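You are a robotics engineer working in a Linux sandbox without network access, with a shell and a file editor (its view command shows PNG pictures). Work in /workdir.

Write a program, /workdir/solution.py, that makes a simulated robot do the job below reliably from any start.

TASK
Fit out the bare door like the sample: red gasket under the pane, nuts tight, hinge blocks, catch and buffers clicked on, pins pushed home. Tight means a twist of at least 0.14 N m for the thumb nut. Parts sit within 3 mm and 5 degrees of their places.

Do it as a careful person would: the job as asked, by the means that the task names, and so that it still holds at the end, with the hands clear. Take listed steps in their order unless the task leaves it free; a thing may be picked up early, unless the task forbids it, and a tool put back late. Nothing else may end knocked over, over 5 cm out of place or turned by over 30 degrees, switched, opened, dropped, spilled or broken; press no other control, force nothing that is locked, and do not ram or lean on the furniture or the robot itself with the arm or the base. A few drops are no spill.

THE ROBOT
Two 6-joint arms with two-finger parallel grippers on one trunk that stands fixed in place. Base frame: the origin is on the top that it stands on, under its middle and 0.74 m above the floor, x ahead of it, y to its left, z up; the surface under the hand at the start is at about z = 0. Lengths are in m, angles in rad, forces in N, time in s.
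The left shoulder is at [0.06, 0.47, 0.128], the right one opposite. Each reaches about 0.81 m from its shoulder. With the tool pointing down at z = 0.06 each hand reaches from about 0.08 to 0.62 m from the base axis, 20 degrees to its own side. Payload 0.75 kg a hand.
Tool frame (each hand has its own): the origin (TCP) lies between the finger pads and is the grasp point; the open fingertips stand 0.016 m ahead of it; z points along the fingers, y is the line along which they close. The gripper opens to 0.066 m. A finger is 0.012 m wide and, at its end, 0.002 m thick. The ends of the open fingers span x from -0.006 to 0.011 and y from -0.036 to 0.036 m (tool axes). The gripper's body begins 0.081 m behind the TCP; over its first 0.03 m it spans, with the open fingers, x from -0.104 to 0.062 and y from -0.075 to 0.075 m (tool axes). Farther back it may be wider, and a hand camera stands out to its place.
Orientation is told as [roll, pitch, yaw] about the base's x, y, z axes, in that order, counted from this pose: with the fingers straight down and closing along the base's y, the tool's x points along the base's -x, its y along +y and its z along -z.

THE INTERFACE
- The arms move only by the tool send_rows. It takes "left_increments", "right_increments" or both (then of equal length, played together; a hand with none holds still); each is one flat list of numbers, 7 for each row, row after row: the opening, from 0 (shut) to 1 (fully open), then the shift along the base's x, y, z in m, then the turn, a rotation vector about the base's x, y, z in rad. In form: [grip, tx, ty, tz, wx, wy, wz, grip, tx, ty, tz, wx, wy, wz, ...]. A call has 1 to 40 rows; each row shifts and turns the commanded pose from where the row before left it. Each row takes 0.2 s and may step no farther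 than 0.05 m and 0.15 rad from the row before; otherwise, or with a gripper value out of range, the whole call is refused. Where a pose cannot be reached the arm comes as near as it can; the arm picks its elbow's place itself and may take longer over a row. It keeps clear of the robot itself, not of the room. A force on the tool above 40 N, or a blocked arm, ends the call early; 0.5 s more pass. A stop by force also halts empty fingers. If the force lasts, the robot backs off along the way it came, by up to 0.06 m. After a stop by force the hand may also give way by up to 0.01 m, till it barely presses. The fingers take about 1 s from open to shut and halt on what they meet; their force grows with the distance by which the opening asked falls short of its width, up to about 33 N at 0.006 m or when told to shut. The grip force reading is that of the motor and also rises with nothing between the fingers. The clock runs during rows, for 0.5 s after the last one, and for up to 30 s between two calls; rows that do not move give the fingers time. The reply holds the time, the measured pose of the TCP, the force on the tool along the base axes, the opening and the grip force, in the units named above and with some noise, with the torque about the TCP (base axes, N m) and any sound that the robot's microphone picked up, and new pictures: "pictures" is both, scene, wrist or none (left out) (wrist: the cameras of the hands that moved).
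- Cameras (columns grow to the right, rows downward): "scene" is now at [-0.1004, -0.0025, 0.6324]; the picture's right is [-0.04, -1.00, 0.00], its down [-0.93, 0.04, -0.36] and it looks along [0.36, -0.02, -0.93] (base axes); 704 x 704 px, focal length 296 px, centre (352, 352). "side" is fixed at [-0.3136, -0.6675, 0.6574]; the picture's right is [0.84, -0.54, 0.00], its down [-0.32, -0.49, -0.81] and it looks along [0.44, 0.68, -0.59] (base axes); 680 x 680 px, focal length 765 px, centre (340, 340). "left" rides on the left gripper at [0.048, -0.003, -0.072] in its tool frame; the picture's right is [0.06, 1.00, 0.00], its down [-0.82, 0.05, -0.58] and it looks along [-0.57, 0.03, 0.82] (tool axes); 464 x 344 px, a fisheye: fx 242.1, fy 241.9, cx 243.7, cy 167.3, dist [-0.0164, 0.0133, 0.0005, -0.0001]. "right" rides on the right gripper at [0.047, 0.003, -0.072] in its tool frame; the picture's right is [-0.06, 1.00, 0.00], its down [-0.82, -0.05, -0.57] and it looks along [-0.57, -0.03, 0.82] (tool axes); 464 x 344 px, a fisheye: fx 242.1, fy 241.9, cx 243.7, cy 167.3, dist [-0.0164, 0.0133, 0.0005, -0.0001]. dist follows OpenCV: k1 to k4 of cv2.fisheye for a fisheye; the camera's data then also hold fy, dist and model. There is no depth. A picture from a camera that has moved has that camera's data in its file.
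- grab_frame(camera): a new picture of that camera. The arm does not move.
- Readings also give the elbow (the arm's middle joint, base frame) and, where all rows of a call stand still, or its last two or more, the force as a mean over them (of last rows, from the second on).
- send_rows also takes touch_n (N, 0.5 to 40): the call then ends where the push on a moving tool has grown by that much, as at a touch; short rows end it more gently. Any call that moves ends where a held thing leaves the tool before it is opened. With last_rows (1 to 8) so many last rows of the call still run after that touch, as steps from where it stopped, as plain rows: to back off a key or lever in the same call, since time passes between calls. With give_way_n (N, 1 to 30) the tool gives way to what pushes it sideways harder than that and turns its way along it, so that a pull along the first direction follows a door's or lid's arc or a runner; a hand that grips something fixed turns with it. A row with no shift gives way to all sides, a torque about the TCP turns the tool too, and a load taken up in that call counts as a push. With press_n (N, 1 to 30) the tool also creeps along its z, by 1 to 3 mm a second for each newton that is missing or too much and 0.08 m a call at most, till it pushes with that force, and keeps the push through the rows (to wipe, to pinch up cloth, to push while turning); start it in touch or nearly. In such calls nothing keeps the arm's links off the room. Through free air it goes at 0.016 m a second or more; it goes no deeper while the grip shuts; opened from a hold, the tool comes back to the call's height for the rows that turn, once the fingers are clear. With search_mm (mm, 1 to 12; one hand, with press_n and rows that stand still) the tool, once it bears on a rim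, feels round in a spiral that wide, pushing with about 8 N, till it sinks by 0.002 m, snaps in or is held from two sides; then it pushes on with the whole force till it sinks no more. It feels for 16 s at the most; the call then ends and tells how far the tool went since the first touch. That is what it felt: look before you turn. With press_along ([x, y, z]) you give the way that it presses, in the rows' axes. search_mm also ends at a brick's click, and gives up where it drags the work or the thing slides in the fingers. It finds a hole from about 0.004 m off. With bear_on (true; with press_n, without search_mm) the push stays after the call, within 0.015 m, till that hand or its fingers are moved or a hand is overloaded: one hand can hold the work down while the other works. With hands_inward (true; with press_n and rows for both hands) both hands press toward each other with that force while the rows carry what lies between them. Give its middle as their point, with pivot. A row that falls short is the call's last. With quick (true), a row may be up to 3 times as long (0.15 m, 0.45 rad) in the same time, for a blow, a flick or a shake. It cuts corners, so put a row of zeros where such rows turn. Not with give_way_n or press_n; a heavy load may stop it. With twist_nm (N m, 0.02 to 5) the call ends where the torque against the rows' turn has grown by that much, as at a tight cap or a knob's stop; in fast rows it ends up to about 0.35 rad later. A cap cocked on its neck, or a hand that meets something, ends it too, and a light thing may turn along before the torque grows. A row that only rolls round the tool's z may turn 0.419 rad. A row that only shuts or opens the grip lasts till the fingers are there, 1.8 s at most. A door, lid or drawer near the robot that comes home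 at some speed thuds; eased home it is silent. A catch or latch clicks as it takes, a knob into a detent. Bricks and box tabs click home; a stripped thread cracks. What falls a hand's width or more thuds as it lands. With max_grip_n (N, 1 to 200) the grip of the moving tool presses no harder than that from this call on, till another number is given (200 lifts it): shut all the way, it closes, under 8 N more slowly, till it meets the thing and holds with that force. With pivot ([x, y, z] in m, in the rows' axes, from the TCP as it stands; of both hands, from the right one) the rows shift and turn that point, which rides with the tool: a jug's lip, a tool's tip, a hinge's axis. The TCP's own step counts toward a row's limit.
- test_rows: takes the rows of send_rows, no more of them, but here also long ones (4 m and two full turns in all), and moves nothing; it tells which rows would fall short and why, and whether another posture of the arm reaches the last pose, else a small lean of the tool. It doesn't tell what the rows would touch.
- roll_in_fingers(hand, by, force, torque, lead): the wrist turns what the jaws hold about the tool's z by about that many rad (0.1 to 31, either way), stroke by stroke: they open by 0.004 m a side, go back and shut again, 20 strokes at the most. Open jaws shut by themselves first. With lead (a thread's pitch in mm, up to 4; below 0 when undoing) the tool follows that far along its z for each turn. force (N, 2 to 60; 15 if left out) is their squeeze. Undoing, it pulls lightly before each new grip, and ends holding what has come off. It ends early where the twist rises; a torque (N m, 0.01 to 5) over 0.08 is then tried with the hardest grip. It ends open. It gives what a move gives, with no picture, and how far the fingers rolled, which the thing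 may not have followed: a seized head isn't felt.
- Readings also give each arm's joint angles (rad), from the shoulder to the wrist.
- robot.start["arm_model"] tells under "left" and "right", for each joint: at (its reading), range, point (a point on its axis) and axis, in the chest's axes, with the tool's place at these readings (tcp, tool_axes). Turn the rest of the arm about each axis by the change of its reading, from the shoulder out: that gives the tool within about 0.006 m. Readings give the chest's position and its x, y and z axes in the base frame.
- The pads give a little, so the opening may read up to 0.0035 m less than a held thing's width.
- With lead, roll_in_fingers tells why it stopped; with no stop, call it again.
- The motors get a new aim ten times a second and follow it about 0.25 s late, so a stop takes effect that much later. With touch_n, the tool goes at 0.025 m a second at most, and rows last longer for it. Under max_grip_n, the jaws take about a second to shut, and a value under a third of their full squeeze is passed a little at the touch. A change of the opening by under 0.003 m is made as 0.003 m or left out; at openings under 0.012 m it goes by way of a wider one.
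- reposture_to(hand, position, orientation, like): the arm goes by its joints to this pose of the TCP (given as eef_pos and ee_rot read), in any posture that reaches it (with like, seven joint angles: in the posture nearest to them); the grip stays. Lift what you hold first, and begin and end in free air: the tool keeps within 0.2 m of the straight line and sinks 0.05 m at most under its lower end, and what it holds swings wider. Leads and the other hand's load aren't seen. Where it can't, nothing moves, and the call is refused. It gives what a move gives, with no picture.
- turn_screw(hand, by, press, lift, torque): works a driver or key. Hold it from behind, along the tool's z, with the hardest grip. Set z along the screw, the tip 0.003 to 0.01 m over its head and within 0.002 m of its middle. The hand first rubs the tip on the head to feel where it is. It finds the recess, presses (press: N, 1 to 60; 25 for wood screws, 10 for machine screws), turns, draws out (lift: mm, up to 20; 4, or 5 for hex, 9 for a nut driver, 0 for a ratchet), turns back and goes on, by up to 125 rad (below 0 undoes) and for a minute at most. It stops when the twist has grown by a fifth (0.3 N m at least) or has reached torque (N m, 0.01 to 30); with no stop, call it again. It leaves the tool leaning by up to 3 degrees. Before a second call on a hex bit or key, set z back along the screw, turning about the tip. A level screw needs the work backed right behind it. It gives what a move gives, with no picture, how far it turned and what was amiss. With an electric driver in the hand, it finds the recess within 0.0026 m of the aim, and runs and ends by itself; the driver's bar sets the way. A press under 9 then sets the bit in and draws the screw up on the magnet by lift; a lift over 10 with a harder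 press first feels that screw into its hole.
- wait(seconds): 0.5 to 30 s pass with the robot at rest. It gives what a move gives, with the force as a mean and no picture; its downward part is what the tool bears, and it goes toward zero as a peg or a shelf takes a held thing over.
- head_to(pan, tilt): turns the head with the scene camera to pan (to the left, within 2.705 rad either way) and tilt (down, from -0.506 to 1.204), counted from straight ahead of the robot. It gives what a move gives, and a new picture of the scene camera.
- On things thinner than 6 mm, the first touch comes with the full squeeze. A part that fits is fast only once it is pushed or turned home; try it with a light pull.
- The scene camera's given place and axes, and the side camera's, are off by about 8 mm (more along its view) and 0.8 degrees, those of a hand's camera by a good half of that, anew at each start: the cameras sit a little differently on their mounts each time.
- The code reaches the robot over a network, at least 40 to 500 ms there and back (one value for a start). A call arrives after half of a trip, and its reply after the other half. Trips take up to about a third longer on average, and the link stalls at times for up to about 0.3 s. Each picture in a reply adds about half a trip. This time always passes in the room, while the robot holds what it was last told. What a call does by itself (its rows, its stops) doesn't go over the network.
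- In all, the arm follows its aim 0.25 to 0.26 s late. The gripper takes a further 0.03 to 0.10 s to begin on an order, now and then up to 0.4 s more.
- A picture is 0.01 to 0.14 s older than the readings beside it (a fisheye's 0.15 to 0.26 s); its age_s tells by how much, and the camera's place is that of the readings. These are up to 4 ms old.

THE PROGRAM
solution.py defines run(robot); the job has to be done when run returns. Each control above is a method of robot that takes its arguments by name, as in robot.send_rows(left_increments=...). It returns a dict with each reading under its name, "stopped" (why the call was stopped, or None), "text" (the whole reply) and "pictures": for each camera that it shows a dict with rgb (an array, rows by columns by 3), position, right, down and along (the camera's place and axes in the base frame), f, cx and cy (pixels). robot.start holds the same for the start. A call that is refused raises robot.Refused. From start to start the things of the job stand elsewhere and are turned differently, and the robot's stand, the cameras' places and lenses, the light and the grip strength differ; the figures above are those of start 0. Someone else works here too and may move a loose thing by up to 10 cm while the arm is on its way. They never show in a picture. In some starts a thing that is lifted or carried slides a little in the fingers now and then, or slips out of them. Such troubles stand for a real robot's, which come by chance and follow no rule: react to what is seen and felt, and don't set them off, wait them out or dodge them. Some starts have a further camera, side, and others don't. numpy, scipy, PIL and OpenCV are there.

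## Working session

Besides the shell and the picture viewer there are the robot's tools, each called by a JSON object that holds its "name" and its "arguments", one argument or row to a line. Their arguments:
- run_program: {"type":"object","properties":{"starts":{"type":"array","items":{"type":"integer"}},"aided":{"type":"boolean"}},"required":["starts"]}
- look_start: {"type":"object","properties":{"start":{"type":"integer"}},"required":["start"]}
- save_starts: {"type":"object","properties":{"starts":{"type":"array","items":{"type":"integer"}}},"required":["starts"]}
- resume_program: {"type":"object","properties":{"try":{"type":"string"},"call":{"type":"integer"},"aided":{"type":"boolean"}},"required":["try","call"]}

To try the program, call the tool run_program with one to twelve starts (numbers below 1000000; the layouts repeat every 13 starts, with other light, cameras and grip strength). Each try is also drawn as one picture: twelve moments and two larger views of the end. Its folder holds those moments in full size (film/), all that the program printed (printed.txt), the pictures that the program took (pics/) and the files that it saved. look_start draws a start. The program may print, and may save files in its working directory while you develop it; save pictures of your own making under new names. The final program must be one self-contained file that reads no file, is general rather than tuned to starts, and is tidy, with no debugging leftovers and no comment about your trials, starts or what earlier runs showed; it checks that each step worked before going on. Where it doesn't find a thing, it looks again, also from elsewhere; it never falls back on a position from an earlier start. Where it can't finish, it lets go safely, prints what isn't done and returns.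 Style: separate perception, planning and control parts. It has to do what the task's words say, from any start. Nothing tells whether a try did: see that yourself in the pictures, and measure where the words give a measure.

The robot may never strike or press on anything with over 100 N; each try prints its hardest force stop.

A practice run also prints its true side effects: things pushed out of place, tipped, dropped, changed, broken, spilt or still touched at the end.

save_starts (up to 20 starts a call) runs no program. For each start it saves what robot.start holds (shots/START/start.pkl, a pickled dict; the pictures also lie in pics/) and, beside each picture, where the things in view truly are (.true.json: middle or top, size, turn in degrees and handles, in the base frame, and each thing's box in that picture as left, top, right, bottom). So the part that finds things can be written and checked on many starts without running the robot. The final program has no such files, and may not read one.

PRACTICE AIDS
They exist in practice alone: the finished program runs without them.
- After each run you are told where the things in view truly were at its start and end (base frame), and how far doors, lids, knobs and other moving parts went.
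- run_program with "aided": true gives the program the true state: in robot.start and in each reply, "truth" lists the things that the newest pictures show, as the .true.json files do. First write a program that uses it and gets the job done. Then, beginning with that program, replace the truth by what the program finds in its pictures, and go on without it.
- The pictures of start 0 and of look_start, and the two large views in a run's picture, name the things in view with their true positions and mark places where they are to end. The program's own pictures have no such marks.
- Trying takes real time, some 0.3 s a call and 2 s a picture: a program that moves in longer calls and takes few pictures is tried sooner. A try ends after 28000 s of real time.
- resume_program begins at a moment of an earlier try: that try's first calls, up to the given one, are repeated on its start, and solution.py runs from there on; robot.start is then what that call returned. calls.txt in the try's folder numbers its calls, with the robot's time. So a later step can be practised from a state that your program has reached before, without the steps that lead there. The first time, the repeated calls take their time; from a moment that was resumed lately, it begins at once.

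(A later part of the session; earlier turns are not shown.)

```bash
cd /workdir && wc -l src/*.py && cat src/10_base.py && cat src/40_plan.py
```

```text
   214 src/10_base.py
   282 src/20_view.py
   124 src/30_calib.py
   151 src/35_parts.py
   239 src/40_plan.py
   287 src/50_control.py
   167 src/60_skills.py
   544 src/65_fitter.py
   131 src/70_job.py
  2139 total
"""Fit out the bare housing door like the sample.

Perception  finds the door and the parts in pictures, and learns from the door's rim and from the
            fingers where each hand and its camera truly are.
Planning    chooses the hand, its turn and a free spot to pass a part over.
Control     moves the soft arms to true poses, and picks, places, screws and pushes.

Poses are 4 x 4 matrices. The door's frame has x along the door, y toward its hinges and z up from the bench.
"""
from copy import copy
from dataclasses import dataclass, replace
from itertools import product

import cv2
import numpy as np
from scipy.spatial.transform import Rotation

cv2.setNumThreads(1)

SIDES = ("left", "right")
UP = np.array([0.0, 0.0, 1.0])


class Trouble(Exception):
    """A step did not work out."""


# ======================================================================================================
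# Geometry
# ======================================================================================================

def turn_matrix(vector):
    return cv2.Rodrigues(np.asarray(vector, float))[0]


def turn_vector(matrix):
    return Rotation.from_matrix(matrix).as_rotvec()


def frame(place=(0, 0, 0), turn=(0, 0, 0)):
    """A pose from a place and either a rotation vector or a rotation matrix."""
    pose = np.eye(4)
    pose[:3, :3] = turn if np.ndim(turn) == 2 else turn_matrix(turn)
    pose[:3, 3] = place
    return pose


def flat(x, y, z=0.0, yaw=0.0):
    return frame((x, y, z), (0, 0, yaw))


def inverse(pose):
    return frame(-pose[:3, :3].T @ pose[:3, 3], pose[:3, :3].T)


def apply(pose, points):
    return np.asarray(points) @ pose[:3, :3].T + pose[:3, 3]


def raised(pose, height):
    return frame((0, 0, height)) @ pose


def nudged(pose, twist):
    """The pose shifted and turned about its own origin, along the outer axes."""
    return frame(pose[:3, 3] + twist[:3], turn_matrix(twist[3:]) @ pose[:3, :3])


def gap(start, goal):
    """The twist that nudges start to goal."""
    return np.r_[goal[:3, 3] - start[:3, 3], turn_vector(goal[:3, :3] @ start[:3, :3].T)]


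def yaw_of(pose):
    return np.arctan2(pose[1, 0], pose[0, 0])


def wrap(angle, period=2 * np.pi):
    return (angle + period / 2) % period - period / 2


def length(vector):
    return np.linalg.norm(vector, axis=-1)


def unit(vectors):
    return vectors / (length(vectors)[..., None] + 1e-12)


def slopes(function, at, step=1e-6):
    """A function's value and its Jacobian."""
    value = function(at)
    return value, np.stack([(function(at + step * e) - value) / step for e in np.eye(len(at))], 1)


FINGERS_DOWN = frame(turn=np.diag([-1.0, 1.0, -1.0]))


def hand_pose(x, y, z, yaw):
    """Fingers straight down; the camera looks along the heading yaw."""
    return flat(x, y, z, yaw) @ FINGERS_DOWN


class Chain:
    """The joints of one arm, as its motors read them."""

    MOVING = [0, 1, 3, 4, 5, 6]

    def __init__(self, start, side):
        model, chest = start["arm_model"][side], np.array(start["chest position"])
        self.zero = np.array(model["at"])[self.MOVING]
        self.limits = np.array(model["range"])[self.MOVING].T + [[0.03], [-0.03]]
        self.points = np.array(model["point"])[self.MOVING] + chest
        self.axes = unit(np.array(model["axis"])[self.MOVING])
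        axes = Rotation.from_matrix(np.array(model["tool_axes"]).T).as_matrix()
        self.tool = frame(np.array(model["tcp"]) + chest, axes)
        self.shoulder = self.points[1]

    def walk(self, joints):
        """The tool's pose and its Jacobian."""
        turn, shift, points, axes = np.eye(3), np.zeros(3), [], []
        for point, axis, angle in zip(self.points, self.axes, joints - self.zero):
            points.append(turn @ point + shift)
            axes.append(turn @ axis)
            turn = turn @ turn_matrix(axis * angle)
            shift = points[-1] - turn @ point
        pose = frame(shift, turn) @ self.tool
        return pose, np.vstack([np.cross(axes, pose[:3, 3] - np.array(points)).T, np.array(axes).T])

    def pose(self, joints):
        return self.walk(joints)[0]

    def solve(self, goal, joints):
        """The joints, near the given ones, that bring the tool to the goal or close to it."""
        joints = np.array(joints, float)
        for _ in range(40):
            pose, jacobian = self.walk(joints)
            error = gap(pose, goal)
            if np.abs(error).max() < 1e-6:
                break
            step = np.linalg.solve(jacobian.T @ jacobian + 1e-6 * np.eye(6), jacobian.T @ error)
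            joints += step / max(1.0, np.abs(step).max() / 0.4)
            joints[2] = max(joints[2], 0.3)
        return joints


# ======================================================================================================
# What the things look like
# ======================================================================================================

DOOR_HALF = np.array([0.125, 0.07])
WINDOW_HALF = np.array([0.05, 0.02])
FLOOR_Z, RIM_Z, STUD_Z = 0.002, 0.0145, 0.032
TIP = 0.016                 # the fingertips stand this far ahead of the TCP
FULL_OPENING = 0.066

# Straight edges of a finger's outline in the tool frame, y from its inner face: tip, back and ridge.
FINGER_EDGES = 1e-3 * np.array([[[6.0, -0.3, 19.6], [-3.0, 0.13, 13.3]],
                                [[-3.0, 0.33, 11.4], [-21.6, 5.52, -38.9]],
                                [[8.7, 2.97, 13.2], [15.9, 18.9, -23.2]]])


@dataclass(frozen=True)
class Kind:
    """A kind of part. Its frame lies in the middle of its foot, with x along its length."""
    name: str
    paint: str
    size: tuple
    tips: float             # how far above its foot the fingertips stand when they hold it
    rest: float = 0.0       # the height of its foot on its wooden rack, if it has one
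    round: bool = False
    layers: tuple = ((1, 0), (1, 1))    # the scale and the relative height of the sections that show

    @property
    def bodies(self):
        """The corners of the convex bodies that make up its outline."""
        half, height = np.array(self.size[:2]) / 2, self.size[2]
        angles = np.linspace(0, 2 * np.pi, 32, endpoint=False)
        circle = np.c_[np.cos(angles), np.sin(angles)]
        if self is PIN:
            return [np.vstack([np.c_[np.full(32, x), circle * radius + [0, half[1]]] for x in ends])
                    for radius, ends in ((half[1], (-PIN_HEAD / 2, PIN_HEAD / 2)), (0.0028, (PIN_HEAD / 2, PIN_TIP)))]
        ring = (circle if self.round else np.array([[1, 1], [-1, 1], [-1, -1], [1, -1]])) * half
        return [np.vstack([np.c_[ring * scale, np.full(len(ring), share * height)] for scale, share in self.layers])]

    def lying_on(self, ground):
        """Its height and tilt on a ground of this paint."""
        if ground == "wood":
            return frame((0, 0, self.rest))
        return frame((0, 0, GROUNDS[ground]), (0, PIN_DROOP * (self is PIN), 0))


GROUNDS = {"mat": 0.0, "steel": FLOOR_Z, "green": 0.012}    # heights of the bench, the door's floor and its pane
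PIN_HEAD, PIN_TIP = 0.012, 0.044    # a pin's frame lies under the middle of its head, x toward its tip
PIN_DROOP = 0.08                    # the tilt of a pin that lies on a flat ground

GASKET = Kind("gasket", "red", (0.116, 0.052, 0.004), 0.0, rest=0.016)
PANE = Kind("pane", "green", (0.116, 0.052, 0.006), 0.001, rest=0.016)
BAR = Kind("glazing bar", "blue", (0.104, 0.020, 0.008), 0.002)
NUT = Kind("thumb nut", "brass", (0.020, 0.020, 0.014), 0.004, round=True, layers=((1, 0.95), (1, 1)))
BLOCK = Kind("hinge block", "black", (0.024, 0.018, 0.033), 0.016)
CATCH = Kind("catch", "white", (0.036, 0.014, 0.018), 0.006)
BUFFER = Kind("buffer", "black", (0.015, 0.015, 0.018), 0.007, round=True, layers=((1, 0), (1, 0.8), (0.8, 1)))
PIN = Kind("hinge pin", "chrome", (0.050, 0.012, 0.012), 0.002, rest=0.014)
KINDS = (GASKET, PANE, BAR, NUT, BLOCK, CATCH, BUFFER, PIN)


@dataclass(eq=False)
class Part:
    """A loose part, and the paint of the ground that it lies on."""
    kind: Kind
    pose: np.ndarray
    ground: str
    propped: bool = False   # it rests on other things, at the height and tilt of its pose


# ======================================================================================================
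# Planning
# ======================================================================================================

@dataclass(frozen=True, eq=False)
class Seat:
    """Where a part belongs, in the door's frame."""
    kind: Kind
    place: tuple
    entry: float = 0.0          # how far short of its place the part first meets its guides
    yaws: tuple = (0, np.pi)    # the turns at which it may be brought in, the better ones first
    behind: float = 0.0         # how far behind the place the part's frame lies

    def pose(self, yaw=None):
        return flat(*self.place, self.yaws[0] if yaw is None else yaw) @ flat(-self.behind, 0)

    def __str__(self):
        return f"{self.kind.name} at ({1e3 * self.place[0]:.0f}, {1e3 * self.place[1]:.0f}) mm on the door"


ACROSS = (np.pi / 2, -np.pi / 2)
SLANTED = (np.pi / 4, -np.pi / 4, 3 * np.pi / 4, -3 * np.pi / 4)
ANY = tuple(np.radians(np.arange(0, 360, 30)))

SEATS = (Seat(GASKET, (0, 0, 0.002), 0.008), Seat(PANE, (0, 0, 0.006), 0.005),
         *(Seat(BAR, (0, v, 0.012), 0.020) for v in (0.031, -0.031)),
         *(Seat(NUT, (u, v, 0.020), 0.012, ANY) for u in (0.036, -0.036) for v in (0.031, -0.031)),
         *(Seat(BLOCK, (u, 0.052, 0.002), 0.007) for u in (-0.098, 0.098)),
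         Seat(CATCH, (0, -0.057, 0.002), 0.007),
         *(Seat(BUFFER, (u, v, 0.002), 0.009, yaws + SLANTED)
           for u in (0.104, -0.104) for v, yaws in ((0, (0, np.pi)), (-0.052, ACROSS))),
         *(Seat(PIN, (u, 0.052, 0.020), PIN_TIP - PIN_HEAD / 2, (yaw,)) for u, yaw in ((-0.08, np.pi), (0.08, 0))))

REACH = 0.565               # from the shoulder to the wrist, seen from above
WRIST = 0.2                 # from the wrist to the TCP
CARRY_Z = 0.085             # the TCP's height on its way
FINGERTIPS = np.array([0.003, 0, TIP])
PIN_GRIP = 0.015            # from the middle of a pin's head to that of the fingertips

# Points on the widest parts of the hand, in the tool frame: its rail, its bracket and its camera.
HULL = 1e-3 * np.array([[x, y, -81] for x in (-30, 16, 62) for y in (-75, -38, 0, 38, 75)]
                       + [[x, y, z] for x, z in ((-104, -81), (-67, -81), (75, -60)) for y in (-20, 20)])
OPEN_TIPS = FINGERTIPS + [[0, -0.036, 0], [0, 0.036, 0]]


@dataclass(frozen=True)
class Grasp:
    """A way to hold a part: turned about the upright, and leaning about the line along which the fingers close."""
    kind: Kind
    turn: float = 0.0
    lean: float = 0.0
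    skew: float = 0.0   # a further turn of the hand, which the part follows as the fingers shut

    @property
    def crosswise(self):
        """Whether the fingers hold other sides than those that stay free on the door."""
        return not self.kind.round and abs(np.sin(self.turn)) > 0.5

    @property
    def width(self):
        if self.kind is PIN:
            return 0.006
        return self.kind.size[0 if (self.kind is CATCH) != self.crosswise else 1]

    @property
    def opening(self):
        return min(self.width + 0.014 + 0.016 * abs(self.skew), FULL_OPENING)

    @property
    def final(self):
        """Whether the part can go to its seat in this grasp."""
        if self.kind is PIN and self.turn:
            return False
        return not self.crosswise and (not self.lean or self.kind in (GASKET, PANE, BAR))

    @property
    def tool(self):
        """The tool's pose in the part's frame. A pin is held by its shaft, its tip under the camera."""
        along, yaw = {PIN: (PIN_GRIP, np.pi), CATCH: (0, np.pi / 2)}.get(self.kind, (0, 0))
        pads = flat(along, 0, self.kind.tips + 0.005 * abs(self.lean), yaw + self.turn + self.skew)
        return pads @ frame(turn=(0, self.lean, 0)) @ FINGERS_DOWN @ frame(-FINGERTIPS * [self.kind is not NUT, 1, 1])


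def grasps_of(kind):
    turns = ANY if kind.round else (0, np.pi) + ACROSS * (kind in (BLOCK, CATCH))
    grasps = [Grasp(kind, turn, lean) for turn in turns for lean in (0, 0.3, -0.3, 0.55, -0.55)]
    narrow = [grasp for grasp in grasps if kind is CATCH and grasp.crosswise and grasp.lean]
    return grasps + [replace(grasp, skew=skew) for grasp in narrow for skew in (0.4, -0.4)]


def hover(pose, height=CARRY_Z):
    """The pose drawn back along the fingers to a height."""
    return pose @ frame((0, 0, (height - pose[2, 3]) / pose[2, 2]))


def reaches(arm, pose):
    """Whether the pose lies within the arm's length and the turn of its wrist."""
    return (length(apply(pose, (0, 0, -WRIST))[:2] - arm.chain.shoulder[:2]) < REACH
            and abs(arm.joints_for(pose)[5]) < 2.85)


def stand_clearance(stand, pose):
    """How far the hand keeps from the sloping stand and the sample on it."""
    front, right, left = stand
    x, y, z = apply(pose, np.vstack([HULL, OPEN_TIPS])).T
    return np.max([(z - 0.075 - 1.19 * (x - front)) / 1.55, front - 0.02 - x, right - y, y - left], axis=0).min()


def awkwardness(arm, stand, pose):
    """The cost of a pose: near the stand, the mast or the arm's own foot, or with far to turn. Infinite if barred."""
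    room = stand_clearance(stand, pose)
    if room < 0.004 or not reaches(arm, pose):
        return np.inf
    hull = apply(pose, HULL)[:, :2]
    rooms = np.array([room, length(hull).min() - 0.02, length(hull - arm.chain.shoulder[:2]).min() - 0.06])
    return 60 * np.maximum(0.025 - rooms, 0).sum() + 0.15 * abs(arm.joints_for(pose)[5] - arm.joints[5])


def crowding(view, part, grasp):
    """The share of the ground under the open fingers that other things take up in a picture."""
    steps = np.linspace(0, 0.02, 9)
    spots = np.array([(x, sign * (grasp.opening / 2 - 0.003 + step), TIP)
                      for step in steps for x in (-0.007, -0.002, 0.003, 0.008, 0.013) for sign in (-1, 1)])
    spots = apply(part.pose @ grasp.tool, spots) * [1, 1, 0] + UP * (part.pose[2, 3] + 0.003)
    pixels = view.project(spots)
    free = np.maximum(view.sample(view.paint(part.ground), pixels), view.sample(view.paint("mat"), pixels))
    known = view.sample(view.without(part.kind, part.pose).clear, pixels) * view.shows(pixels)
    return np.average((1 - free) * known, weights=np.repeat(np.linspace(3, 0.5, len(steps)), 10))


def plan_route(arm, stand, goal, opening, height=CARRY_Z):
    """Poses that lead over the things on the bench to above the goal; None if the arm cannot get down to it."""
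    here = arm.pose
    lift = [arm.lifted(height)] if here[2, 3] < height - 0.01 else []
    open_spot = np.array([0.2, np.sign(arm.chain.shoulder[1]) * 0.22, 0.14])
    detour = [arm.lifted(0.12), arm.swung(here, open_spot), arm.swung(goal, open_spot), hover(goal, 0.12)]
    margin = [goal] + [frame((x, y, -0.01)) @ goal for x, y in 0.004 * np.array([(1, 1), (-1, 1), (-1, -1), (1, -1)])]
    if length((hover(goal) - hover(here))[:2, 3]) < 0.01 and length(gap(here, goal)[3:]) < 0.1:
        lift = []
    for route in (lift + [hover(goal, height)], detour + [hover(goal, height)]):
        path = arm.path(route, 0.04, 0.3)
        if (min(stand_clearance(stand, arm.chain.pose(joints)) for joints in path[len(path) // 4:]) > 0
                and arm.can_follow(route + margin, opening)):
            return route
    return None


def best_of(arm, stand, options, opening, height=CARRY_Z):
    """The cheapest of (choice, tool pose, extra cost) that the arm gets to, and the route; None if there is none."""
    costs = [awkwardness(arm, stand, pose) + extra for _, pose, extra in options]
    for index in np.argsort(costs)[:40]:
        choice, pose, _ = options[index]
        route = np.isfinite(costs[index]) and plan_route(arm, stand, pose, opening(choice), height)
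        if route:
            return choice, route
    return None


def plan_grasp(arm, stand, part, view=None, height=CARRY_Z):
    def cost(grasp):
        crowd = crowding(view, part, grasp) if view else 0
        return 3 * (not grasp.final) + 4 * abs(grasp.lean) + abs(grasp.skew) + 15 * crowd

    options = [(grasp, part.pose @ grasp.tool, cost(grasp)) for grasp in grasps_of(part.kind)]
    return best_of(arm, stand, options, lambda grasp: grasp.opening, height)


def plan_seating(arm, stand, door, seat, held):
    """The turn at which a part that lies so in the hand is brought to its seat, and the route there."""
    options = [(yaw, door @ seat.pose(yaw) @ inverse(held), 1.5 * (seat.kind is BUFFER and yaw in SLANTED))
               for yaw in seat.yaws]
    if seat.kind is PIN:    # the hand goes as far as the block
        options = [(yaw, door @ seat.pose(yaw) @ flat(-0.014 * bool(seat.entry), 0) @ inverse(held),
                    abs(wrap(yaw, np.pi))) for yaw in seat.yaws]
    return best_of(arm, stand, options, lambda _: Grasp(seat.kind).opening)


def plan_stroke(arm, stand):
    """The least and the greatest roll of the wrist at which the hand, where it is, keeps clear of things."""
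    def free(roll):
        poses = [arm.pose @ flat(0, 0, 0, angle) for angle in np.linspace(0, roll - arm.roll, 12)]
        return min(stand_clearance(stand, pose) for pose in poses) > 0.004 and arm.can_roll(roll - arm.roll)

    return [next((roll for roll in np.linspace(end, arm.roll, 5)[:-1] if free(roll)), arm.roll) for end in (-2.85, 2.85)]


def passing_seat(kind, door, giver, taker):
    """A spot between the glazing bars where one hand can lay a part for another."""
    def stretch(u):
        return max(length(apply(door, (u, 0, 0))[:2] - arm.chain.shoulder[:2]) for arm in (giver, taker))

    def suits(yaw):     # a pin can go to its seat one way round only
        return (reaches(giver, door @ seat.pose(yaw) @ inverse(giver.held))
                and all(reaches(taker, door @ seat.pose(yaw + off) @ Grasp(PIN).tool) for off in (-0.25, 0, 0.25)))

    place = min(np.linspace(-1, 1, 9) * {PIN: 0.02, BLOCK: 0.014}.get(kind, 0.03), key=stretch), 0, GROUNDS["green"]
    if kind is not PIN:
        return Seat(kind, place, 0, (0, np.pi) if kind is CATCH else ACROSS)
    seat = Seat(PIN, place, 0, tuple(map(sum, product((0, np.pi), np.linspace(-0.5, 0.5, 5)))), PIN_GRIP)
    return replace(seat, yaws=tuple(filter(suits, seat.yaws)) or seat.yaws)


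def plan_view(arm, stand, place):
    """The route to a pose from which the hand's camera overlooks a place on the bench."""
    offset = place[:2] - arm.chain.shoulder[:2]
    spot = arm.chain.shoulder[:2] + unit(offset) * np.clip(length(offset), 0.2, 0.5)
    poses = [hand_pose(*unit(spot) * max(length(spot), 0.15), 0.16, yaw) for yaw in ANY]
    options = [(pose, pose, 60 * max(apply(inverse(pose), place)[0], 0)) for pose in poses]     # it sees little behind
    plan = best_of(arm, stand, options, lambda _: FULL_OPENING, 0.16)
    return plan and plan[1]


def plan_pin_view(arm, stand, door, seat):
    """The route to a pose from which a pin's tip is seen to stand out beyond the door's rim."""
    options = []
    for yaw in seat.yaws[0] + np.array([np.pi / 2, 0, -np.pi / 2]):
        camera = np.array([np.sign(seat.place[0]) * 0.055, seat.place[1] - 0.02 * np.sin(yaw), 0.075])
        pose = door @ hand_pose(*camera, yaw) @ frame((-0.048, 0, 0))
        options.append((pose, pose, 0))
    return best_of(arm, stand, options, lambda _: FULL_OPENING)


def plan_hold(arm, stand, door, seat):
    """A pose at which the shut fingers press on the far hinge block, clear of the hand at a pin; and the route."""
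    end = -np.sign(seat.place[0])
    spot = apply(door, (end * 0.102, seat.place[1], FLOOR_Z + BLOCK.size[2]))
    pusher = door @ seat.pose() @ flat(-0.06, 0) @ Grasp(PIN).tool
    taken = np.vstack([apply(raised(pusher, rise), HULL) for rise in (0, 0.025, 0.05)])
    options = []
    for swing, lean, yaw in product((-0.5, 0, 0.5, 1, 1.5), (0.5, 0.68), ANY):
        away = door[:3, :3] @ (end * np.cos(swing), -np.sin(swing), 0)
        pose = frame(spot, lean * np.cross(UP, away)) @ hand_pose(0, 0, 0, yaw) @ frame(-FINGERTIPS)
        hull = apply(pose, HULL)
        apart, bend = length(hull[:, None] - taken).min(), arm.joints_for(pose)[4]  # a straight wrist steers badly
        wants = np.maximum([0.05 - apart, 0.045 - hull[:, 2].min(), 0.3 - bend], 0)
        options.append((pose, pose, wants @ (150, 200, 8)))
    return best_of(arm, stand, options, lambda _: 0, 0.11)
```

```bash
cd /workdir && cat src/65_fitter.py
```

```text
# ======================================================================================================
# Control: handling the parts
# ======================================================================================================

class Lost(Trouble):
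    """A part is not where it should be. If it has strayed, `part` tells about where to look for it."""

    def __init__(self, message, part=None):
        super().__init__(message)
        self.part = part


class Handler:
    """Picks parts up, watches them in the hand and sets them down."""

    GASKET_GRIP = 0.033     # the gasket gives way, so it is held by width

    # Offsets, along and across, at which a part is tried on its guides, one after the other.
    TRIALS = [(0, 0)] * 3 + [(radius * np.cos(angle), radius * np.sin(angle))
                             for radius, count in ((0.0011, 6), (0.002, 7))
                             for angle in 2 * np.pi * 0.43 * np.arange(count)]

    def __init__(self, rig, lookout):
        self.rig, self.lookout, self.calibration = rig, lookout, rig.calibration
        self.stand = lookout.bench.stand

    def close_in(self, arm, part):
        """Bring the open hand over a part, following it if it is moved. Gives the part and the grasp."""
        kind = part.kind
        for _ in range(4):
            arm.opening, place = FULL_OPENING, part.pose[:3, 3]
            plan = plan_grasp(arm, self.stand, part, height=0.11)
            view = arm.look(*plan[1]) if plan else None
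            part = view and self.lookout.recognise(arm, view, part)
            if not part:
                view, part = self.lookout.look_for(arm, kind, place)
            if not part:
                raise Lost(f"the {kind.name} is not where it was seen")
            plan = plan_grasp(arm, self.stand, part, view)
            if not plan:
                raise Trouble(f"the {kind.name} is out of the {arm.side} hand's reach")
            grasp, route = plan
            note('  grasp turn %.0f lean %.1f crowd %.2f' % (np.degrees(grasp.turn), grasp.lean, crowding(view, part, grasp)), len(route))  #DEV
            arm.opening = grasp.opening
            above = raised(part.pose @ grasp.tool, max(kind.size[2] - kind.tips + 0.012, 0.025))
            found = self.lookout.locate(arm, arm.look(*route, above), part)
            if found:
                return found, grasp
        raise Lost(f"the {kind.name} cannot be made out")

    def take(self, arm, part):
        self.rig.other(arm).park()
        self.rig.robot.tag = 'take ' + part.kind.name; note('TAKE', arm.side, part.kind.name, part.pose[:3, 3] * 1e3)  #DEV
        part, grasp = self.close_in(arm, part)
        kind, goal = part.kind, raised(part.pose @ grasp.tool, arm.overhang)
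        arm.aim(goal, FINGERTIPS, 0.005 * UP)
        for _ in range(4):
            arm.steer(FINGERTIPS, goal)
            if arm.miss(goal)[2] > -0.001:
                break
        arm.grip(self.GASKET_GRIP if kind is GASKET else 0)
        note('  gripped w %.1f' % (arm.width * 1e3), 'miss', arm.miss(goal) * 1e3, 'F', arm.force)  #DEV
        planned = inverse(replace(grasp, skew=0).tool)
        arm.held = nudged(planned, gap(planned, inverse(arm.pose) @ part.pose) * [1, 0, 1, 0, 1, 0])
        if kind.round:
            arm.held = arm.held @ flat(0, 0, 0, grasp.turn)
        arm.grasp, arm.origin = grasp, replace(part, pose=arm.pose @ arm.held)
        self.lookout.bench.forget(part)
        self.check_hold(arm, arm.look(raised(arm.pose, 0.015), hover(arm.pose), step=0.02), doubt=4)

    def check_hold(self, arm, view, doubt=1):
        """See that the part is still in the hand, and how it lies there."""
        def fit(slide, tilt, reaches):
            along_pads = np.abs(arm.held[:3, :3].T)
            spread = np.r_[along_pads @ [slide, 0.0002 * doubt, slide],
                           along_pads @ [0.005, 0.005 if kind is NUT else tilt, 0.005 * doubt]]
            return fit_pose(view, shape, arm.pose @ arm.held, spread, reaches)

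        kind, lying = arm.grasp.kind, arm.pose @ arm.held
        shape = replace(kind, size=(kind.size[0], arm.width, kind.size[2])) if kind is GASKET else kind
        still, slid = fit(0.00025 * doubt, 0.005 * doubt, (4, 3, 2)), fit(0.004, 0.15, (14, 7, 4, 2))
        note('  held', *('| %s %s' % (' '.join(fs(f).split(' ', 4)[:4]), f.values * 1e3 if f else '') for f in (still, slid)), 'w %.1f' % (arm.width * 1e3))  #DEV
        if arm.width < 0.6 * arm.grasp.width or (kind is GASKET and not (still or slid)):
            arm.grasp = None
            raise Lost(f"the {kind.name} has left the hand", Part(kind, flat(*lying[:2, 3], 0, yaw_of(lying)), "mat"))
        margin = 0.08
        if on_door(self.calibration.door, lying[:3, 3], 0.03):  # shadows there mislead, and it is as pale as the catch
            margin = np.inf if kind is CATCH else 0.3
        if slid and slid.share > 0.8 and (not still or still.surprise > 25 or slid.share > still.share + margin):
            note('  SLID')  #DEV
            arm.held = arm.held @ nudged(np.eye(4), slid.values)
        elif still and still.share > 0.8:
            arm.held = arm.held @ nudged(np.eye(4), still.values)

    def goal(self, arm, pose):
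        """The tool's pose that has the held part at a pose in the door's frame."""
        return self.calibration.door @ pose @ inverse(arm.held)

    def short_of(self, arm, pose):
        """The held part's place in the frame of its seat."""
        return (inverse(self.calibration.door @ pose) @ arm.pose @ arm.held)[:3, 3]

    def present(self, arm, seat, short):
        """Bring the part to a shift short of its seat, looking at the door and at the part. Gives the seat's pose."""
        self.rig.robot.tag = 'place ' + seat.kind.name; note('PLACE', arm.side, seat)  #DEV
        for _ in range(3):
            plan = plan_seating(arm, self.stand, self.calibration.door, seat, arm.held)
            if not plan:
                raise Trouble(f"the {arm.side} hand cannot get there")
            pose = seat.pose(plan[0])
            near = pose @ frame(short)
            if self.glance(arm, *plan[1][:-1], hover(self.goal(arm, near))) and self.glance(arm, self.goal(arm, near)):
                return pose
            self.lookout.find_door(arm)
        raise Trouble("the door cannot be made out")

    def glance(self, arm, *goals):
        view = arm.look(*goals, step=0.03 if len(goals) > 1 else 0.015)
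        seen = self.lookout.see_door(arm, view)
        self.check_hold(arm, view)
        return seen

    def enter(self, arm, seat, pose):
        """Lower the part onto its guides, trying beside the spot until it goes in."""
        depth = min(0.45 * seat.entry, 0.0035)
        for number, trial in enumerate(self.TRIALS):
            if number % 5 == 1:
                self.calibration.doubt(self.calibration.DOOR, 0.001, 0.01)
                self.glance(arm, self.goal(arm, raised(pose, seat.entry + 0.01)))
            if number == 2 and seat.kind is not PANE:
                self.feel_guides(arm, seat, pose)
            foot, rim = arm.held[:3, 3], self.goal(arm, pose @ frame((*trial, seat.entry)))
            if number < 3 or number % 5 == 1:
                arm.aim(rim, foot, 0.003 * UP)
            else:
                arm.steer(foot, raised(rim, 0.003))
            entered = arm.sink(foot, raised(rim, -depth))
            note('  enter', np.array(trial) * 1e3, 'at', self.short_of(arm, pose) * 1e3, 'tilt', arm.miss(rim)[3:] * 1e3, 'F', arm.force)  #DEV
            if entered:
                return
        raise Trouble("it does not go in")

    def feel_guides(self, arm, seat, pose):
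        """Set the part down on top of its guides, well beside the spot, to learn how low it truly hangs."""
        foot = arm.held[:3, 3]
        top = self.goal(arm, frame((0, -0.0045 * np.sign(seat.place[1] + 1e-6), seat.entry)) @ pose)
        arm.move(raised(arm.pose, 0.012), step=0.006)
        arm.aim(top, foot, 0.008 * UP)
        if not arm.sink(foot, raised(top, -0.005)):
            error = self.short_of(arm, pose)[2] + 0.0005 - seat.entry
            note('  FELT error %.1f' % (error * 1e3))  #DEV
            arm.held = arm.held @ frame((0, 0, -error))
        arm.move(raised(arm.pose, 0.006), step=0.006)

    def lower(self, arm, pose):
        """Lower the part until it rests."""
        for _ in range(8):
            height = self.short_of(arm, pose)[2]
            arm.move(self.goal(arm, raised(pose, max(height - 0.007, -0.002))), step=0.003)
            note('  lower', self.short_of(arm, pose) * 1e3, 'F', arm.force)  #DEV
            now = self.short_of(arm, pose)[2]
            if now < 0 or (height - now < 0.001 and (height < 0.004 or arm.force[2] > 8)):
                return

    @staticmethod
    def release(arm, spare=0.008):
        opening, arm.grasp = arm.grasp.width + spare, None
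        arm.grip(opening)

    def look_over(self, arm, seat):
        """Bring the empty hand to above a seat, and look down at the door."""
        here, door = arm.pose, self.calibration.door
        route = [raised(here, 0.02)] * int(here[2, 3] < 0.07) + [arm.lifted(0.09)]
        if length(apply(door, seat.place)[:2] - here[:2, 3]) > 0.06:
            plan = plan_seating(arm, self.stand, door, seat, inverse(Grasp(seat.kind).tool))
            if not plan:
                raise Trouble(f"the {arm.side} hand cannot get there")
            arm.move(*plan[1])
            route = [arm.lifted(0.09)]
        return self.lookout.look_at_door(arm, *route, step=0.012)

    def pass_on(self, arm, taker):
        """Lay the part on the pane for the taker. Gives it as it lies there."""
        kind = arm.grasp.kind
        seat = passing_seat(kind, self.calibration.door, arm, taker)
        self.lower(arm, self.present(arm, seat, (0, 0, 0.026)))
        lying = arm.pose @ arm.held
        self.release(arm, 0.01)
        arm.move(raised(arm.pose, 0.02), hover(arm.pose), step=0.012)
        return Part(kind, flat(*lying[:2, 3], 0, yaw_of(lying)) @ kind.lying_on("green"), "green")

    def put_back(self, arm):
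        """Lay the part down where it was taken from. Gives it as it lies there."""
        goal = arm.origin.pose @ inverse(arm.held)
        route = plan_route(arm, self.stand, goal, arm.opening)
        if route:
            arm.move(*route, raised(goal, 0.015))
            arm.aim(goal, FINGERTIPS, 0.005 * UP)
        else:
            goal = raised(arm.pose, -(arm.pose @ arm.held)[2, 3])
        arm.sink(FINGERTIPS, raised(goal, 0.001))
        self.release(arm)
        arm.move(raised(arm.pose, 0.02), hover(arm.pose), step=0.012)
        return arm.origin


# ======================================================================================================
# Control: fitting the parts
#
# Each way of fitting has two steps: put, which leaves the held part on its seat, and finish, which makes
# it fast and checks it, and may be repeated.
# ======================================================================================================

class Laying(Handler):
    """The gasket, the pane and the glazing bars."""

    def put(self, arm, seat):
        pose = self.present(arm, seat, (0, 0, max(seat.entry + 0.007, STUD_Z + 0.006 - seat.place[2])))
        self.calibration.window_open = False
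        if seat.kind is GASKET:
            self.spring_in(arm, pose)
        else:
            self.enter(arm, seat, pose)
            self.lower(arm, pose)
            self.release(arm)

    def spring_in(self, arm, pose):
        """Let the gasket spring open between its guides. In the window, the opening fingers would catch the door."""
        foot = arm.held[:3, 3]
        goal = self.goal(arm, raised(pose, 0.0035 + np.clip(TIP + arm.overhang - foot[2], 0, 0.0025)))
        arm.aim(raised(goal, 0.004), foot, 0.007 * UP)
        arm.steer(foot, raised(goal, 0.004))
        arm.steer(foot, goal)
        note('  gasket at', self.short_of(arm, pose) * 1e3, 'F', arm.force)  #DEV
        self.release(arm, 0.005)
        wide = arm.opening
        for rise in (0.003, 0.006, 0.009, 0.012):
            if arm.width > wide - 0.01:
                return
            note('  CAUGHT w %.1f' % (arm.width * 1e3), arm.miss(goal) * 1e3)  #DEV
            arm.grip(self.GASKET_GRIP - 0.002)
            arm.move(raised(goal, rise), step=0.003)
            arm.grip(wide)

    def finish(self, arm, seat):
        view = self.look_over(arm, seat)
        for again in (False, True):
            if again:
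                view = self.lookout.look_at_door(arm, self.lookout.over_door(arm, 0, 0.03, 0.1, -0.7))
            pose = self.calibration.door @ seat.pose()
            fit = fit_pose(view, seat.kind, pose, [0.002, 0.002, 0.002, 0.03, 0.03, 0.03], (8, 4, 2))
            note('  SEATED', fs(fit), fit.values * 1e3 if fit else '')  #DEV
            if fit and fit.share > 0.55 and np.all(np.abs(fit.values) < [0.0027, 0.0027, 0.003, 0.08, 0.04, 0.05]):
                return
        pose = pose @ nudged(np.eye(4), fit.values if fit else np.zeros(6))
        raise Lost("it does not lie in its place", Part(seat.kind, pose, "steel", propped=True))


class Clicking(Handler):
    """The hinge blocks, the catch and the buffers."""

    def snaps(self, arm, forces):
        """Press down, harder each time, until a snap is heard."""
        for force in forces:
            if self.rig.heard("snap"):
                break
            arm.press(force)
            note('  press', force, 'z %.1f' % (1e3 * arm.pose[2, 3]), 'F', arm.force)  #DEV
        arm.press(1)
        return self.rig.heard("snap")

    def put(self, arm, seat):
        pose = self.present(arm, seat, (0, 0, 0.018))
        self.rig.sounds.clear()
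        self.enter(arm, seat, pose)
        self.snaps(arm, (15, 21))
        note('  relaxed', self.short_of(arm, pose) * 1e3, 'F', arm.force)  #DEV
        self.release(arm, 0.007)

    def finish(self, arm, seat):
        """If it has not snapped on yet, press it from above with shut fingers."""
        self.look_over(arm, seat)
        if not self.rig.heard("snap"):
            top = apply(self.calibration.door @ seat.pose(), (0, 0, seat.kind.size[2] + arm.overhang))
            goal = hand_pose(*top, yaw_of(arm.pose @ FINGERS_DOWN)) @ frame(-FINGERTIPS)
            arm.opening = 0
            arm.move(raised(goal, 0.015), step=0.012)
            snapped = arm.touch(raised(goal, 0.002)) and self.snaps(arm, (21, 27, 33))
            note('  pressed from above', snapped, arm.miss(goal) * 1e3)  #DEV
            arm.move(raised(arm.pose, 0.015), hover(arm.pose), step=0.015)
            if not snapped:
                raise Lost("it does not snap on", Part(seat.kind, self.calibration.door @ seat.pose(), "steel"))


class Screwing(Handler):
    """The thumb nuts. Twists are counted beyond the drag of the wrist and of the thread."""

    TIGHT, AMPLE = 0.14, 0.2    # N m; weak fingers slip before the twist is ample, and then try several times
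    TURNS = 6                   # about as many lie between the thread's start and the glazing bar
    OPENING = 0.034

    def __init__(self, rig, lookout):
        super().__init__(rig, lookout)
        self.stroke = None      # the least and the greatest roll of the wrist
        self.turned, self.drags, self.twists, self.stiff = 0.0, [0.07], [], False

    def put(self, arm, seat):
        self.present(arm, seat, (0, 0, 0.02))
        self.stroke = first, last = plan_stroke(arm, self.stand)
        note('  stroke %.2f %.2f' % (first, last))  #DEV
        if last - first < 1.5:
            raise Trouble("there is no room to turn it")
        arm.roll_to(min(first + 2.6, last), still=1)
        arm.find_axis(first)
        pose = seat.pose(yaw_of(inverse(self.calibration.door) @ arm.pose @ arm.held))
        self.glance(arm, self.goal(arm, raised(pose, 0.02)))
        self.enter(arm, seat, pose)
        if self.short_of(arm, pose)[2] > 0.0058 and arm.force[2] < 5:
            arm.steer(arm.held[:3, 3], self.goal(arm, raised(pose, 0.004)))
        arm.ease_off()
        arm.grasp, self.turned, self.twists, self.stiff = None, 0.0, [], False

    @property
    def tight(self):
        best = max(self.twists, default=0)
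        return best > self.AMPLE or len(self.twists) >= (3 if best > 1.2 * self.TIGHT else 5)

    def finish(self, arm, seat):
        """Run the nut down its stud, stroke by stroke, and tighten it."""
        def say(text): note('  ', text, (inverse(self.calibration.door @ seat.pose()) @ arm.pose @ frame((0, 0, TIP)))[:3, 3] * 1e3 - [0, 0, arm.overhang * 1e3], 'lean', arm.pose[:2, 2] * 1e3, 'roll %.2f' % arm.roll, 'F', arm.force, 'Tz %.3f' % arm.torque[2], 'w %.1f' % (arm.width * 1e3))  #DEV
        say('rests')  #DEV
        if not self.grips(arm) and self.height(arm, seat) is None:
            raise Lost("it is not on its stud", Part(NUT, self.calibration.door @ seat.pose(), "steel"))
        first, last = self.stroke
        for _ in range(int(2 * np.pi * (self.TURNS + 2) / (last - first)) + 7):
            if self.tight:
                break
            if not self.grips(arm):
                self.grip_anew(arm, seat, first)
                say('regripped')  #DEV
            if not self.stiff:
                self.stiff = bool(arm.roll_to(last, 0.2, twist_nm=0.1)["stopped"])
                say('stopped' if self.stiff else 'turned')  #DEV
                self.drags += [arm.torque[2]] * (not self.stiff)
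            if self.stiff and arm.roll < last - 0.5:
                self.tighten(arm)
            self.turned += arm.roll - first
            self.let_go(arm, seat)
        else:
            raise Trouble("it does not get tight")
        height = self.height(arm, seat)
        note('  SEATED turns %.2f' % (self.turned / 2 / np.pi), 'twists', np.array(self.twists) * 1e3)  #DEV
        if self.turned < 2 * np.pi * (self.TURNS - 0.7) and (height is None or height > 0.0025):
            self.twists = []
            raise Trouble("it jams before it is down")
        if max(self.twists) < self.TIGHT:
            print(f"The {seat} slips in the fingers at {max(self.twists):.2f} N m.")

    @staticmethod
    def grips(arm):
        return arm.opening == 0 and arm.width > 0.6 * NUT.size[0]

    def height(self, arm, seat):
        """Look from above how high the nut stands over the glazing bar. None if it is not on its stud."""
        arm.opening = self.OPENING
        view = self.look_over(arm, seat)
        for again in (False, True):
            if again:
                view = self.lookout.look_at_door(arm, hover(arm.pose @ flat(0.015, 0), 0.11))
            pose = raised(self.calibration.door @ seat.pose(), 0.002)
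            fit = fit_pose(view, NUT, pose, [3e-4, 3e-4, 0.004, 0.005, 0.005, 0], (8, 4, 2))
            note('  nut height', fs(fit), fit.values * 1e3 + [0, 0, 2, 0, 0, 0] if fit else '')  #DEV
            if fit and fit.share > 0.5:
                return 0.002 + fit.values[2]
        return None

    def tips_over_bar(self, arm, seat, height, point):
        """The upright pose that has a point of the tool on the stud's axis, at a height over the glazing bar."""
        place = apply(self.calibration.door, seat.place) + UP * (height + arm.overhang)
        return hand_pose(*place, yaw_of(arm.pose @ FINGERS_DOWN)) @ frame(-point)

    def let_go(self, arm, seat):
        """Open the fingers and lift them well off the glazing bar; first off the nut if they have slipped from it."""
        arm.ease_off()
        if not self.grips(arm):
            arm.move(raised(arm.pose, 0.02), step=0.008)
        arm.grip(self.OPENING)
        rise = arm.miss(self.tips_over_bar(arm, seat, 0.011, TIP * UP))[2]
        if rise > 0.003:
            arm.steer(TIP * UP, raised(arm.pose, rise))

    def grip_anew(self, arm, seat, roll):
        """Roll back, and shut the fingers round the nut again, wherever the door has crept.

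        To spin it, it is taken on the wrist's axis; to tighten it, deep in the middle of the pads."""
        self.calibration.doubt(self.calibration.DOOR, 0.001, 0.01)
        if not self.lookout.see_door(arm, arm.view(arm.roll_to(roll, still=2, pictures="wrist"))):
            self.look_over(arm, seat)
        point, height = (FINGERTIPS, 0.005) if self.stiff else (TIP * UP, 0.0065)
        goal = self.tips_over_bar(arm, seat, height, point)
        miss = arm.miss(goal, point)
        lean = miss[3:5] - arm.fine_turns(miss[:3], miss[5], point)[1]
        if length(lean) > 0.03 or length(miss[:2]) > 0.006 or miss[2] < -0.02:
            arm.move(raised(arm.pose, max(0.018 + miss[2], 0)), step=0.008)
            arm.aim(goal, point, 0.018 * UP)
            arm.steer(point, raised(goal, 0.016))
        for _ in range(4):
            miss = arm.miss(goal, point)
            note('    centre', miss * 1e3)  #DEV
            if length(miss[:2]) < 0.0009 and abs(miss[2]) < 0.0025:
                break
            arm.steer(point, raised(goal, -miss[2] * (abs(miss[2]) < 0.0025)))
        arm.grip(0)
        if not self.grips(arm):
            raise Trouble("the fingers miss it")

    def tighten(self, arm):
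        """Turn on in small steps, until the twist is ample or the fingers have slipped over one of the nut's edges."""
        felt, twist = [], 0.0
        while len(felt) < 17 and twist < self.AMPLE and arm.roll < 2.95 and self.grips(arm):
            arm.roll_to(arm.roll + 0.04, still=1)
            felt.append(arm.torque[2] - np.median(self.drags))
            twist = max(twist, np.sum(felt[-3:]) / 3)
        note('   felt', np.round(np.array(felt) * 1e2).astype(int), 'twist %.3f' % twist, 'drag %.3f' % np.median(self.drags), 'w %.1f' % (arm.width * 1e3))  #DEV
        if twist > 0.09:
            self.twists.append(twist)
        elif self.grips(arm) and not self.twists:
            self.stiff = False


class Pinning(Handler):
    """The hinge pins. The other hand holds the loose door down while a pin is pushed."""

    def __init__(self, rig, lookout):
        super().__init__(rig, lookout)
        self.shortfall = 0.0    # how far the pin has still to go

    @staticmethod
    def bears(arm):
        return arm.pose[2, 3] < 0.07 and arm.force[2] > 10

    def hold_door(self, arm, seat):
        """Press the door down by its other hinge block, unless the hand does so already."""
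        for force in (18, 15, 12):
            if self.bears(arm):
                break
            door = self.calibration.door
            plan = plan_hold(arm, self.stand, door, seat)
            if not plan:
                break
            arm.opening = 0
            self.lookout.see_door(arm, arm.look(*plan[1], raised(plan[0], 0.02)))
            goal = raised(self.calibration.door @ inverse(door) @ plan[0], arm.overhang)
            arm.move(raised(goal, 0.005), step=0.008)
            arm.press(force, rows=12, bear_on=True)
            note('  helper miss', arm.miss(goal) * 1e3, 'F', arm.force, 'joints', arm.joints)  #DEV
        if not self.bears(arm):
            raise Trouble("no hand can hold the door down")

    def free_door(self, arm):
        if self.bears(arm):
            arm.press(1)
            arm.move(raised(arm.pose @ frame((0, 0, -0.02)), 0.01), step=0.012)
        arm.park()

    def shove(self, arm, along, forces, distance):
        """Push along a direction with one force after the other, until the hand has gone the distance."""
        start = apply(arm.pose, FINGERTIPS)
        for force in forces:
            arm.press(force, along, rows=10)
            note('  shove', force, 'gone %.1f' % (1e3 * (apply(arm.pose, FINGERTIPS) - start) @ along), (apply(arm.pose, FINGERTIPS) - start) * 1e3, 'F', arm.force, 'helper', self.rig.other(arm).force)  #DEV
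            if (apply(arm.pose, FINGERTIPS) - start) @ along > distance:
                break
        arm.press(1, along)

    def put(self, arm, seat):
        """Find the hole with the pin's tip, and push the pin in as far as the fingers let it."""
        pose = self.present(arm, seat, (-seat.entry - 0.006, 0, 0))
        for trial in self.TRIALS[1:]:
            self.hold_door(self.rig.other(arm), seat)
            self.glance(arm, arm.pose)
            tip, along = apply(arm.held, (PIN_TIP, 0, PIN.size[2] / 2)), (self.calibration.door @ pose)[:3, 0]
            rim = self.goal(arm, pose @ frame((-seat.entry, *trial)))
            arm.aim(rim, tip, -0.004 * along)
            for depth in (-0.002, -0.001, 0.004):
                arm.steer(tip, frame(depth * along) @ rim)
                note('  pin at', depth * 1e3, -arm.miss(rim, tip) @ np.kron(np.eye(2), (self.calibration.door @ pose)[:3, :3]) * 1e3, 'F', arm.force)  #DEV
            self.shove(arm, along, (8, 11, 13, 15), 0.017 + arm.miss(rim, tip)[:3] @ along)
            self.calibration.doubt(self.calibration.DOOR, 0.003, 0.02)
            seen = self.glance(arm, arm.pose)
            self.shortfall = -self.short_of(arm, pose)[0]
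            note('  pin short', self.short_of(arm, pose) * 1e3, seen)  #DEV
            if self.shortfall < seat.entry - (0.009 if seen else 0.016):
                self.release(arm)
                return
            arm.move(self.goal(arm, pose @ flat(-seat.entry - 0.007, 0)), step=0.004)
        raise Trouble("it does not go in")

    def finish(self, arm, seat):
        """Push the pin home, harder each time, until it is seen to be there."""
        for forces in ((9, 13), (12, 15), (15, 18)):
            self.push(arm, seat, forces)
            self.shortfall = self.measure(arm, seat)
            if self.shortfall < 0.002:
                return
        raise Trouble("it does not go home")

    def push(self, arm, seat, forces):
        """Push the pin from behind its head with shut fingers. The hand stays low, under the other one."""
        def behind():
            pose = self.calibration.door @ seat.pose() @ flat(-0.036 - self.shortfall, 0, arm.overhang)
            return pose @ Grasp(PIN).tool

        helper, along = self.rig.other(arm), (self.calibration.door @ seat.pose())[:3, 0]
        arm.move(raised(arm.pose, 0.018), step=0.009)
        arm.opening = 0
        arm.move(*[hover(behind())] * (not self.bears(helper)), raised(behind(), 0.018), step=0.02)
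        self.hold_door(helper, seat)
        arm.aim(behind(), FINGERTIPS, 0.005 * UP)
        arm.steer(FINGERTIPS, behind())
        note('  behind', arm.miss(behind()) * 1e3, 'F', arm.force)  #DEV
        self.shove(arm, along, forces, self.shortfall + 0.01)
        back = frame(-0.005 * along) @ arm.pose
        arm.move(back, raised(back, 0.02), step=0.008)
        self.free_door(helper)

    def measure(self, arm, seat):
        """How far the pin has still to go."""
        self.look_over(arm, seat)
        arm.opening = FULL_OPENING
        for again in (False, True):
            if again:
                self.lookout.find_door(arm)
            plan = plan_pin_view(arm, self.stand, self.calibration.door, seat)
            if not plan:
                raise Trouble("it cannot be looked at")
            view = self.lookout.look_at_door(arm, *plan[1], plan[0])
            shortfall = pin_shortfall(view, self.calibration.door @ seat.pose())
            note('  SEATED shortfall %.1f' % (shortfall * 1e3 if shortfall is not None else np.nan))  #DEV
            if shortfall is not None:
                return shortfall
        raise Lost("it is not in its block", Part(PIN, self.calibration.door @ seat.pose(), "steel"))
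```

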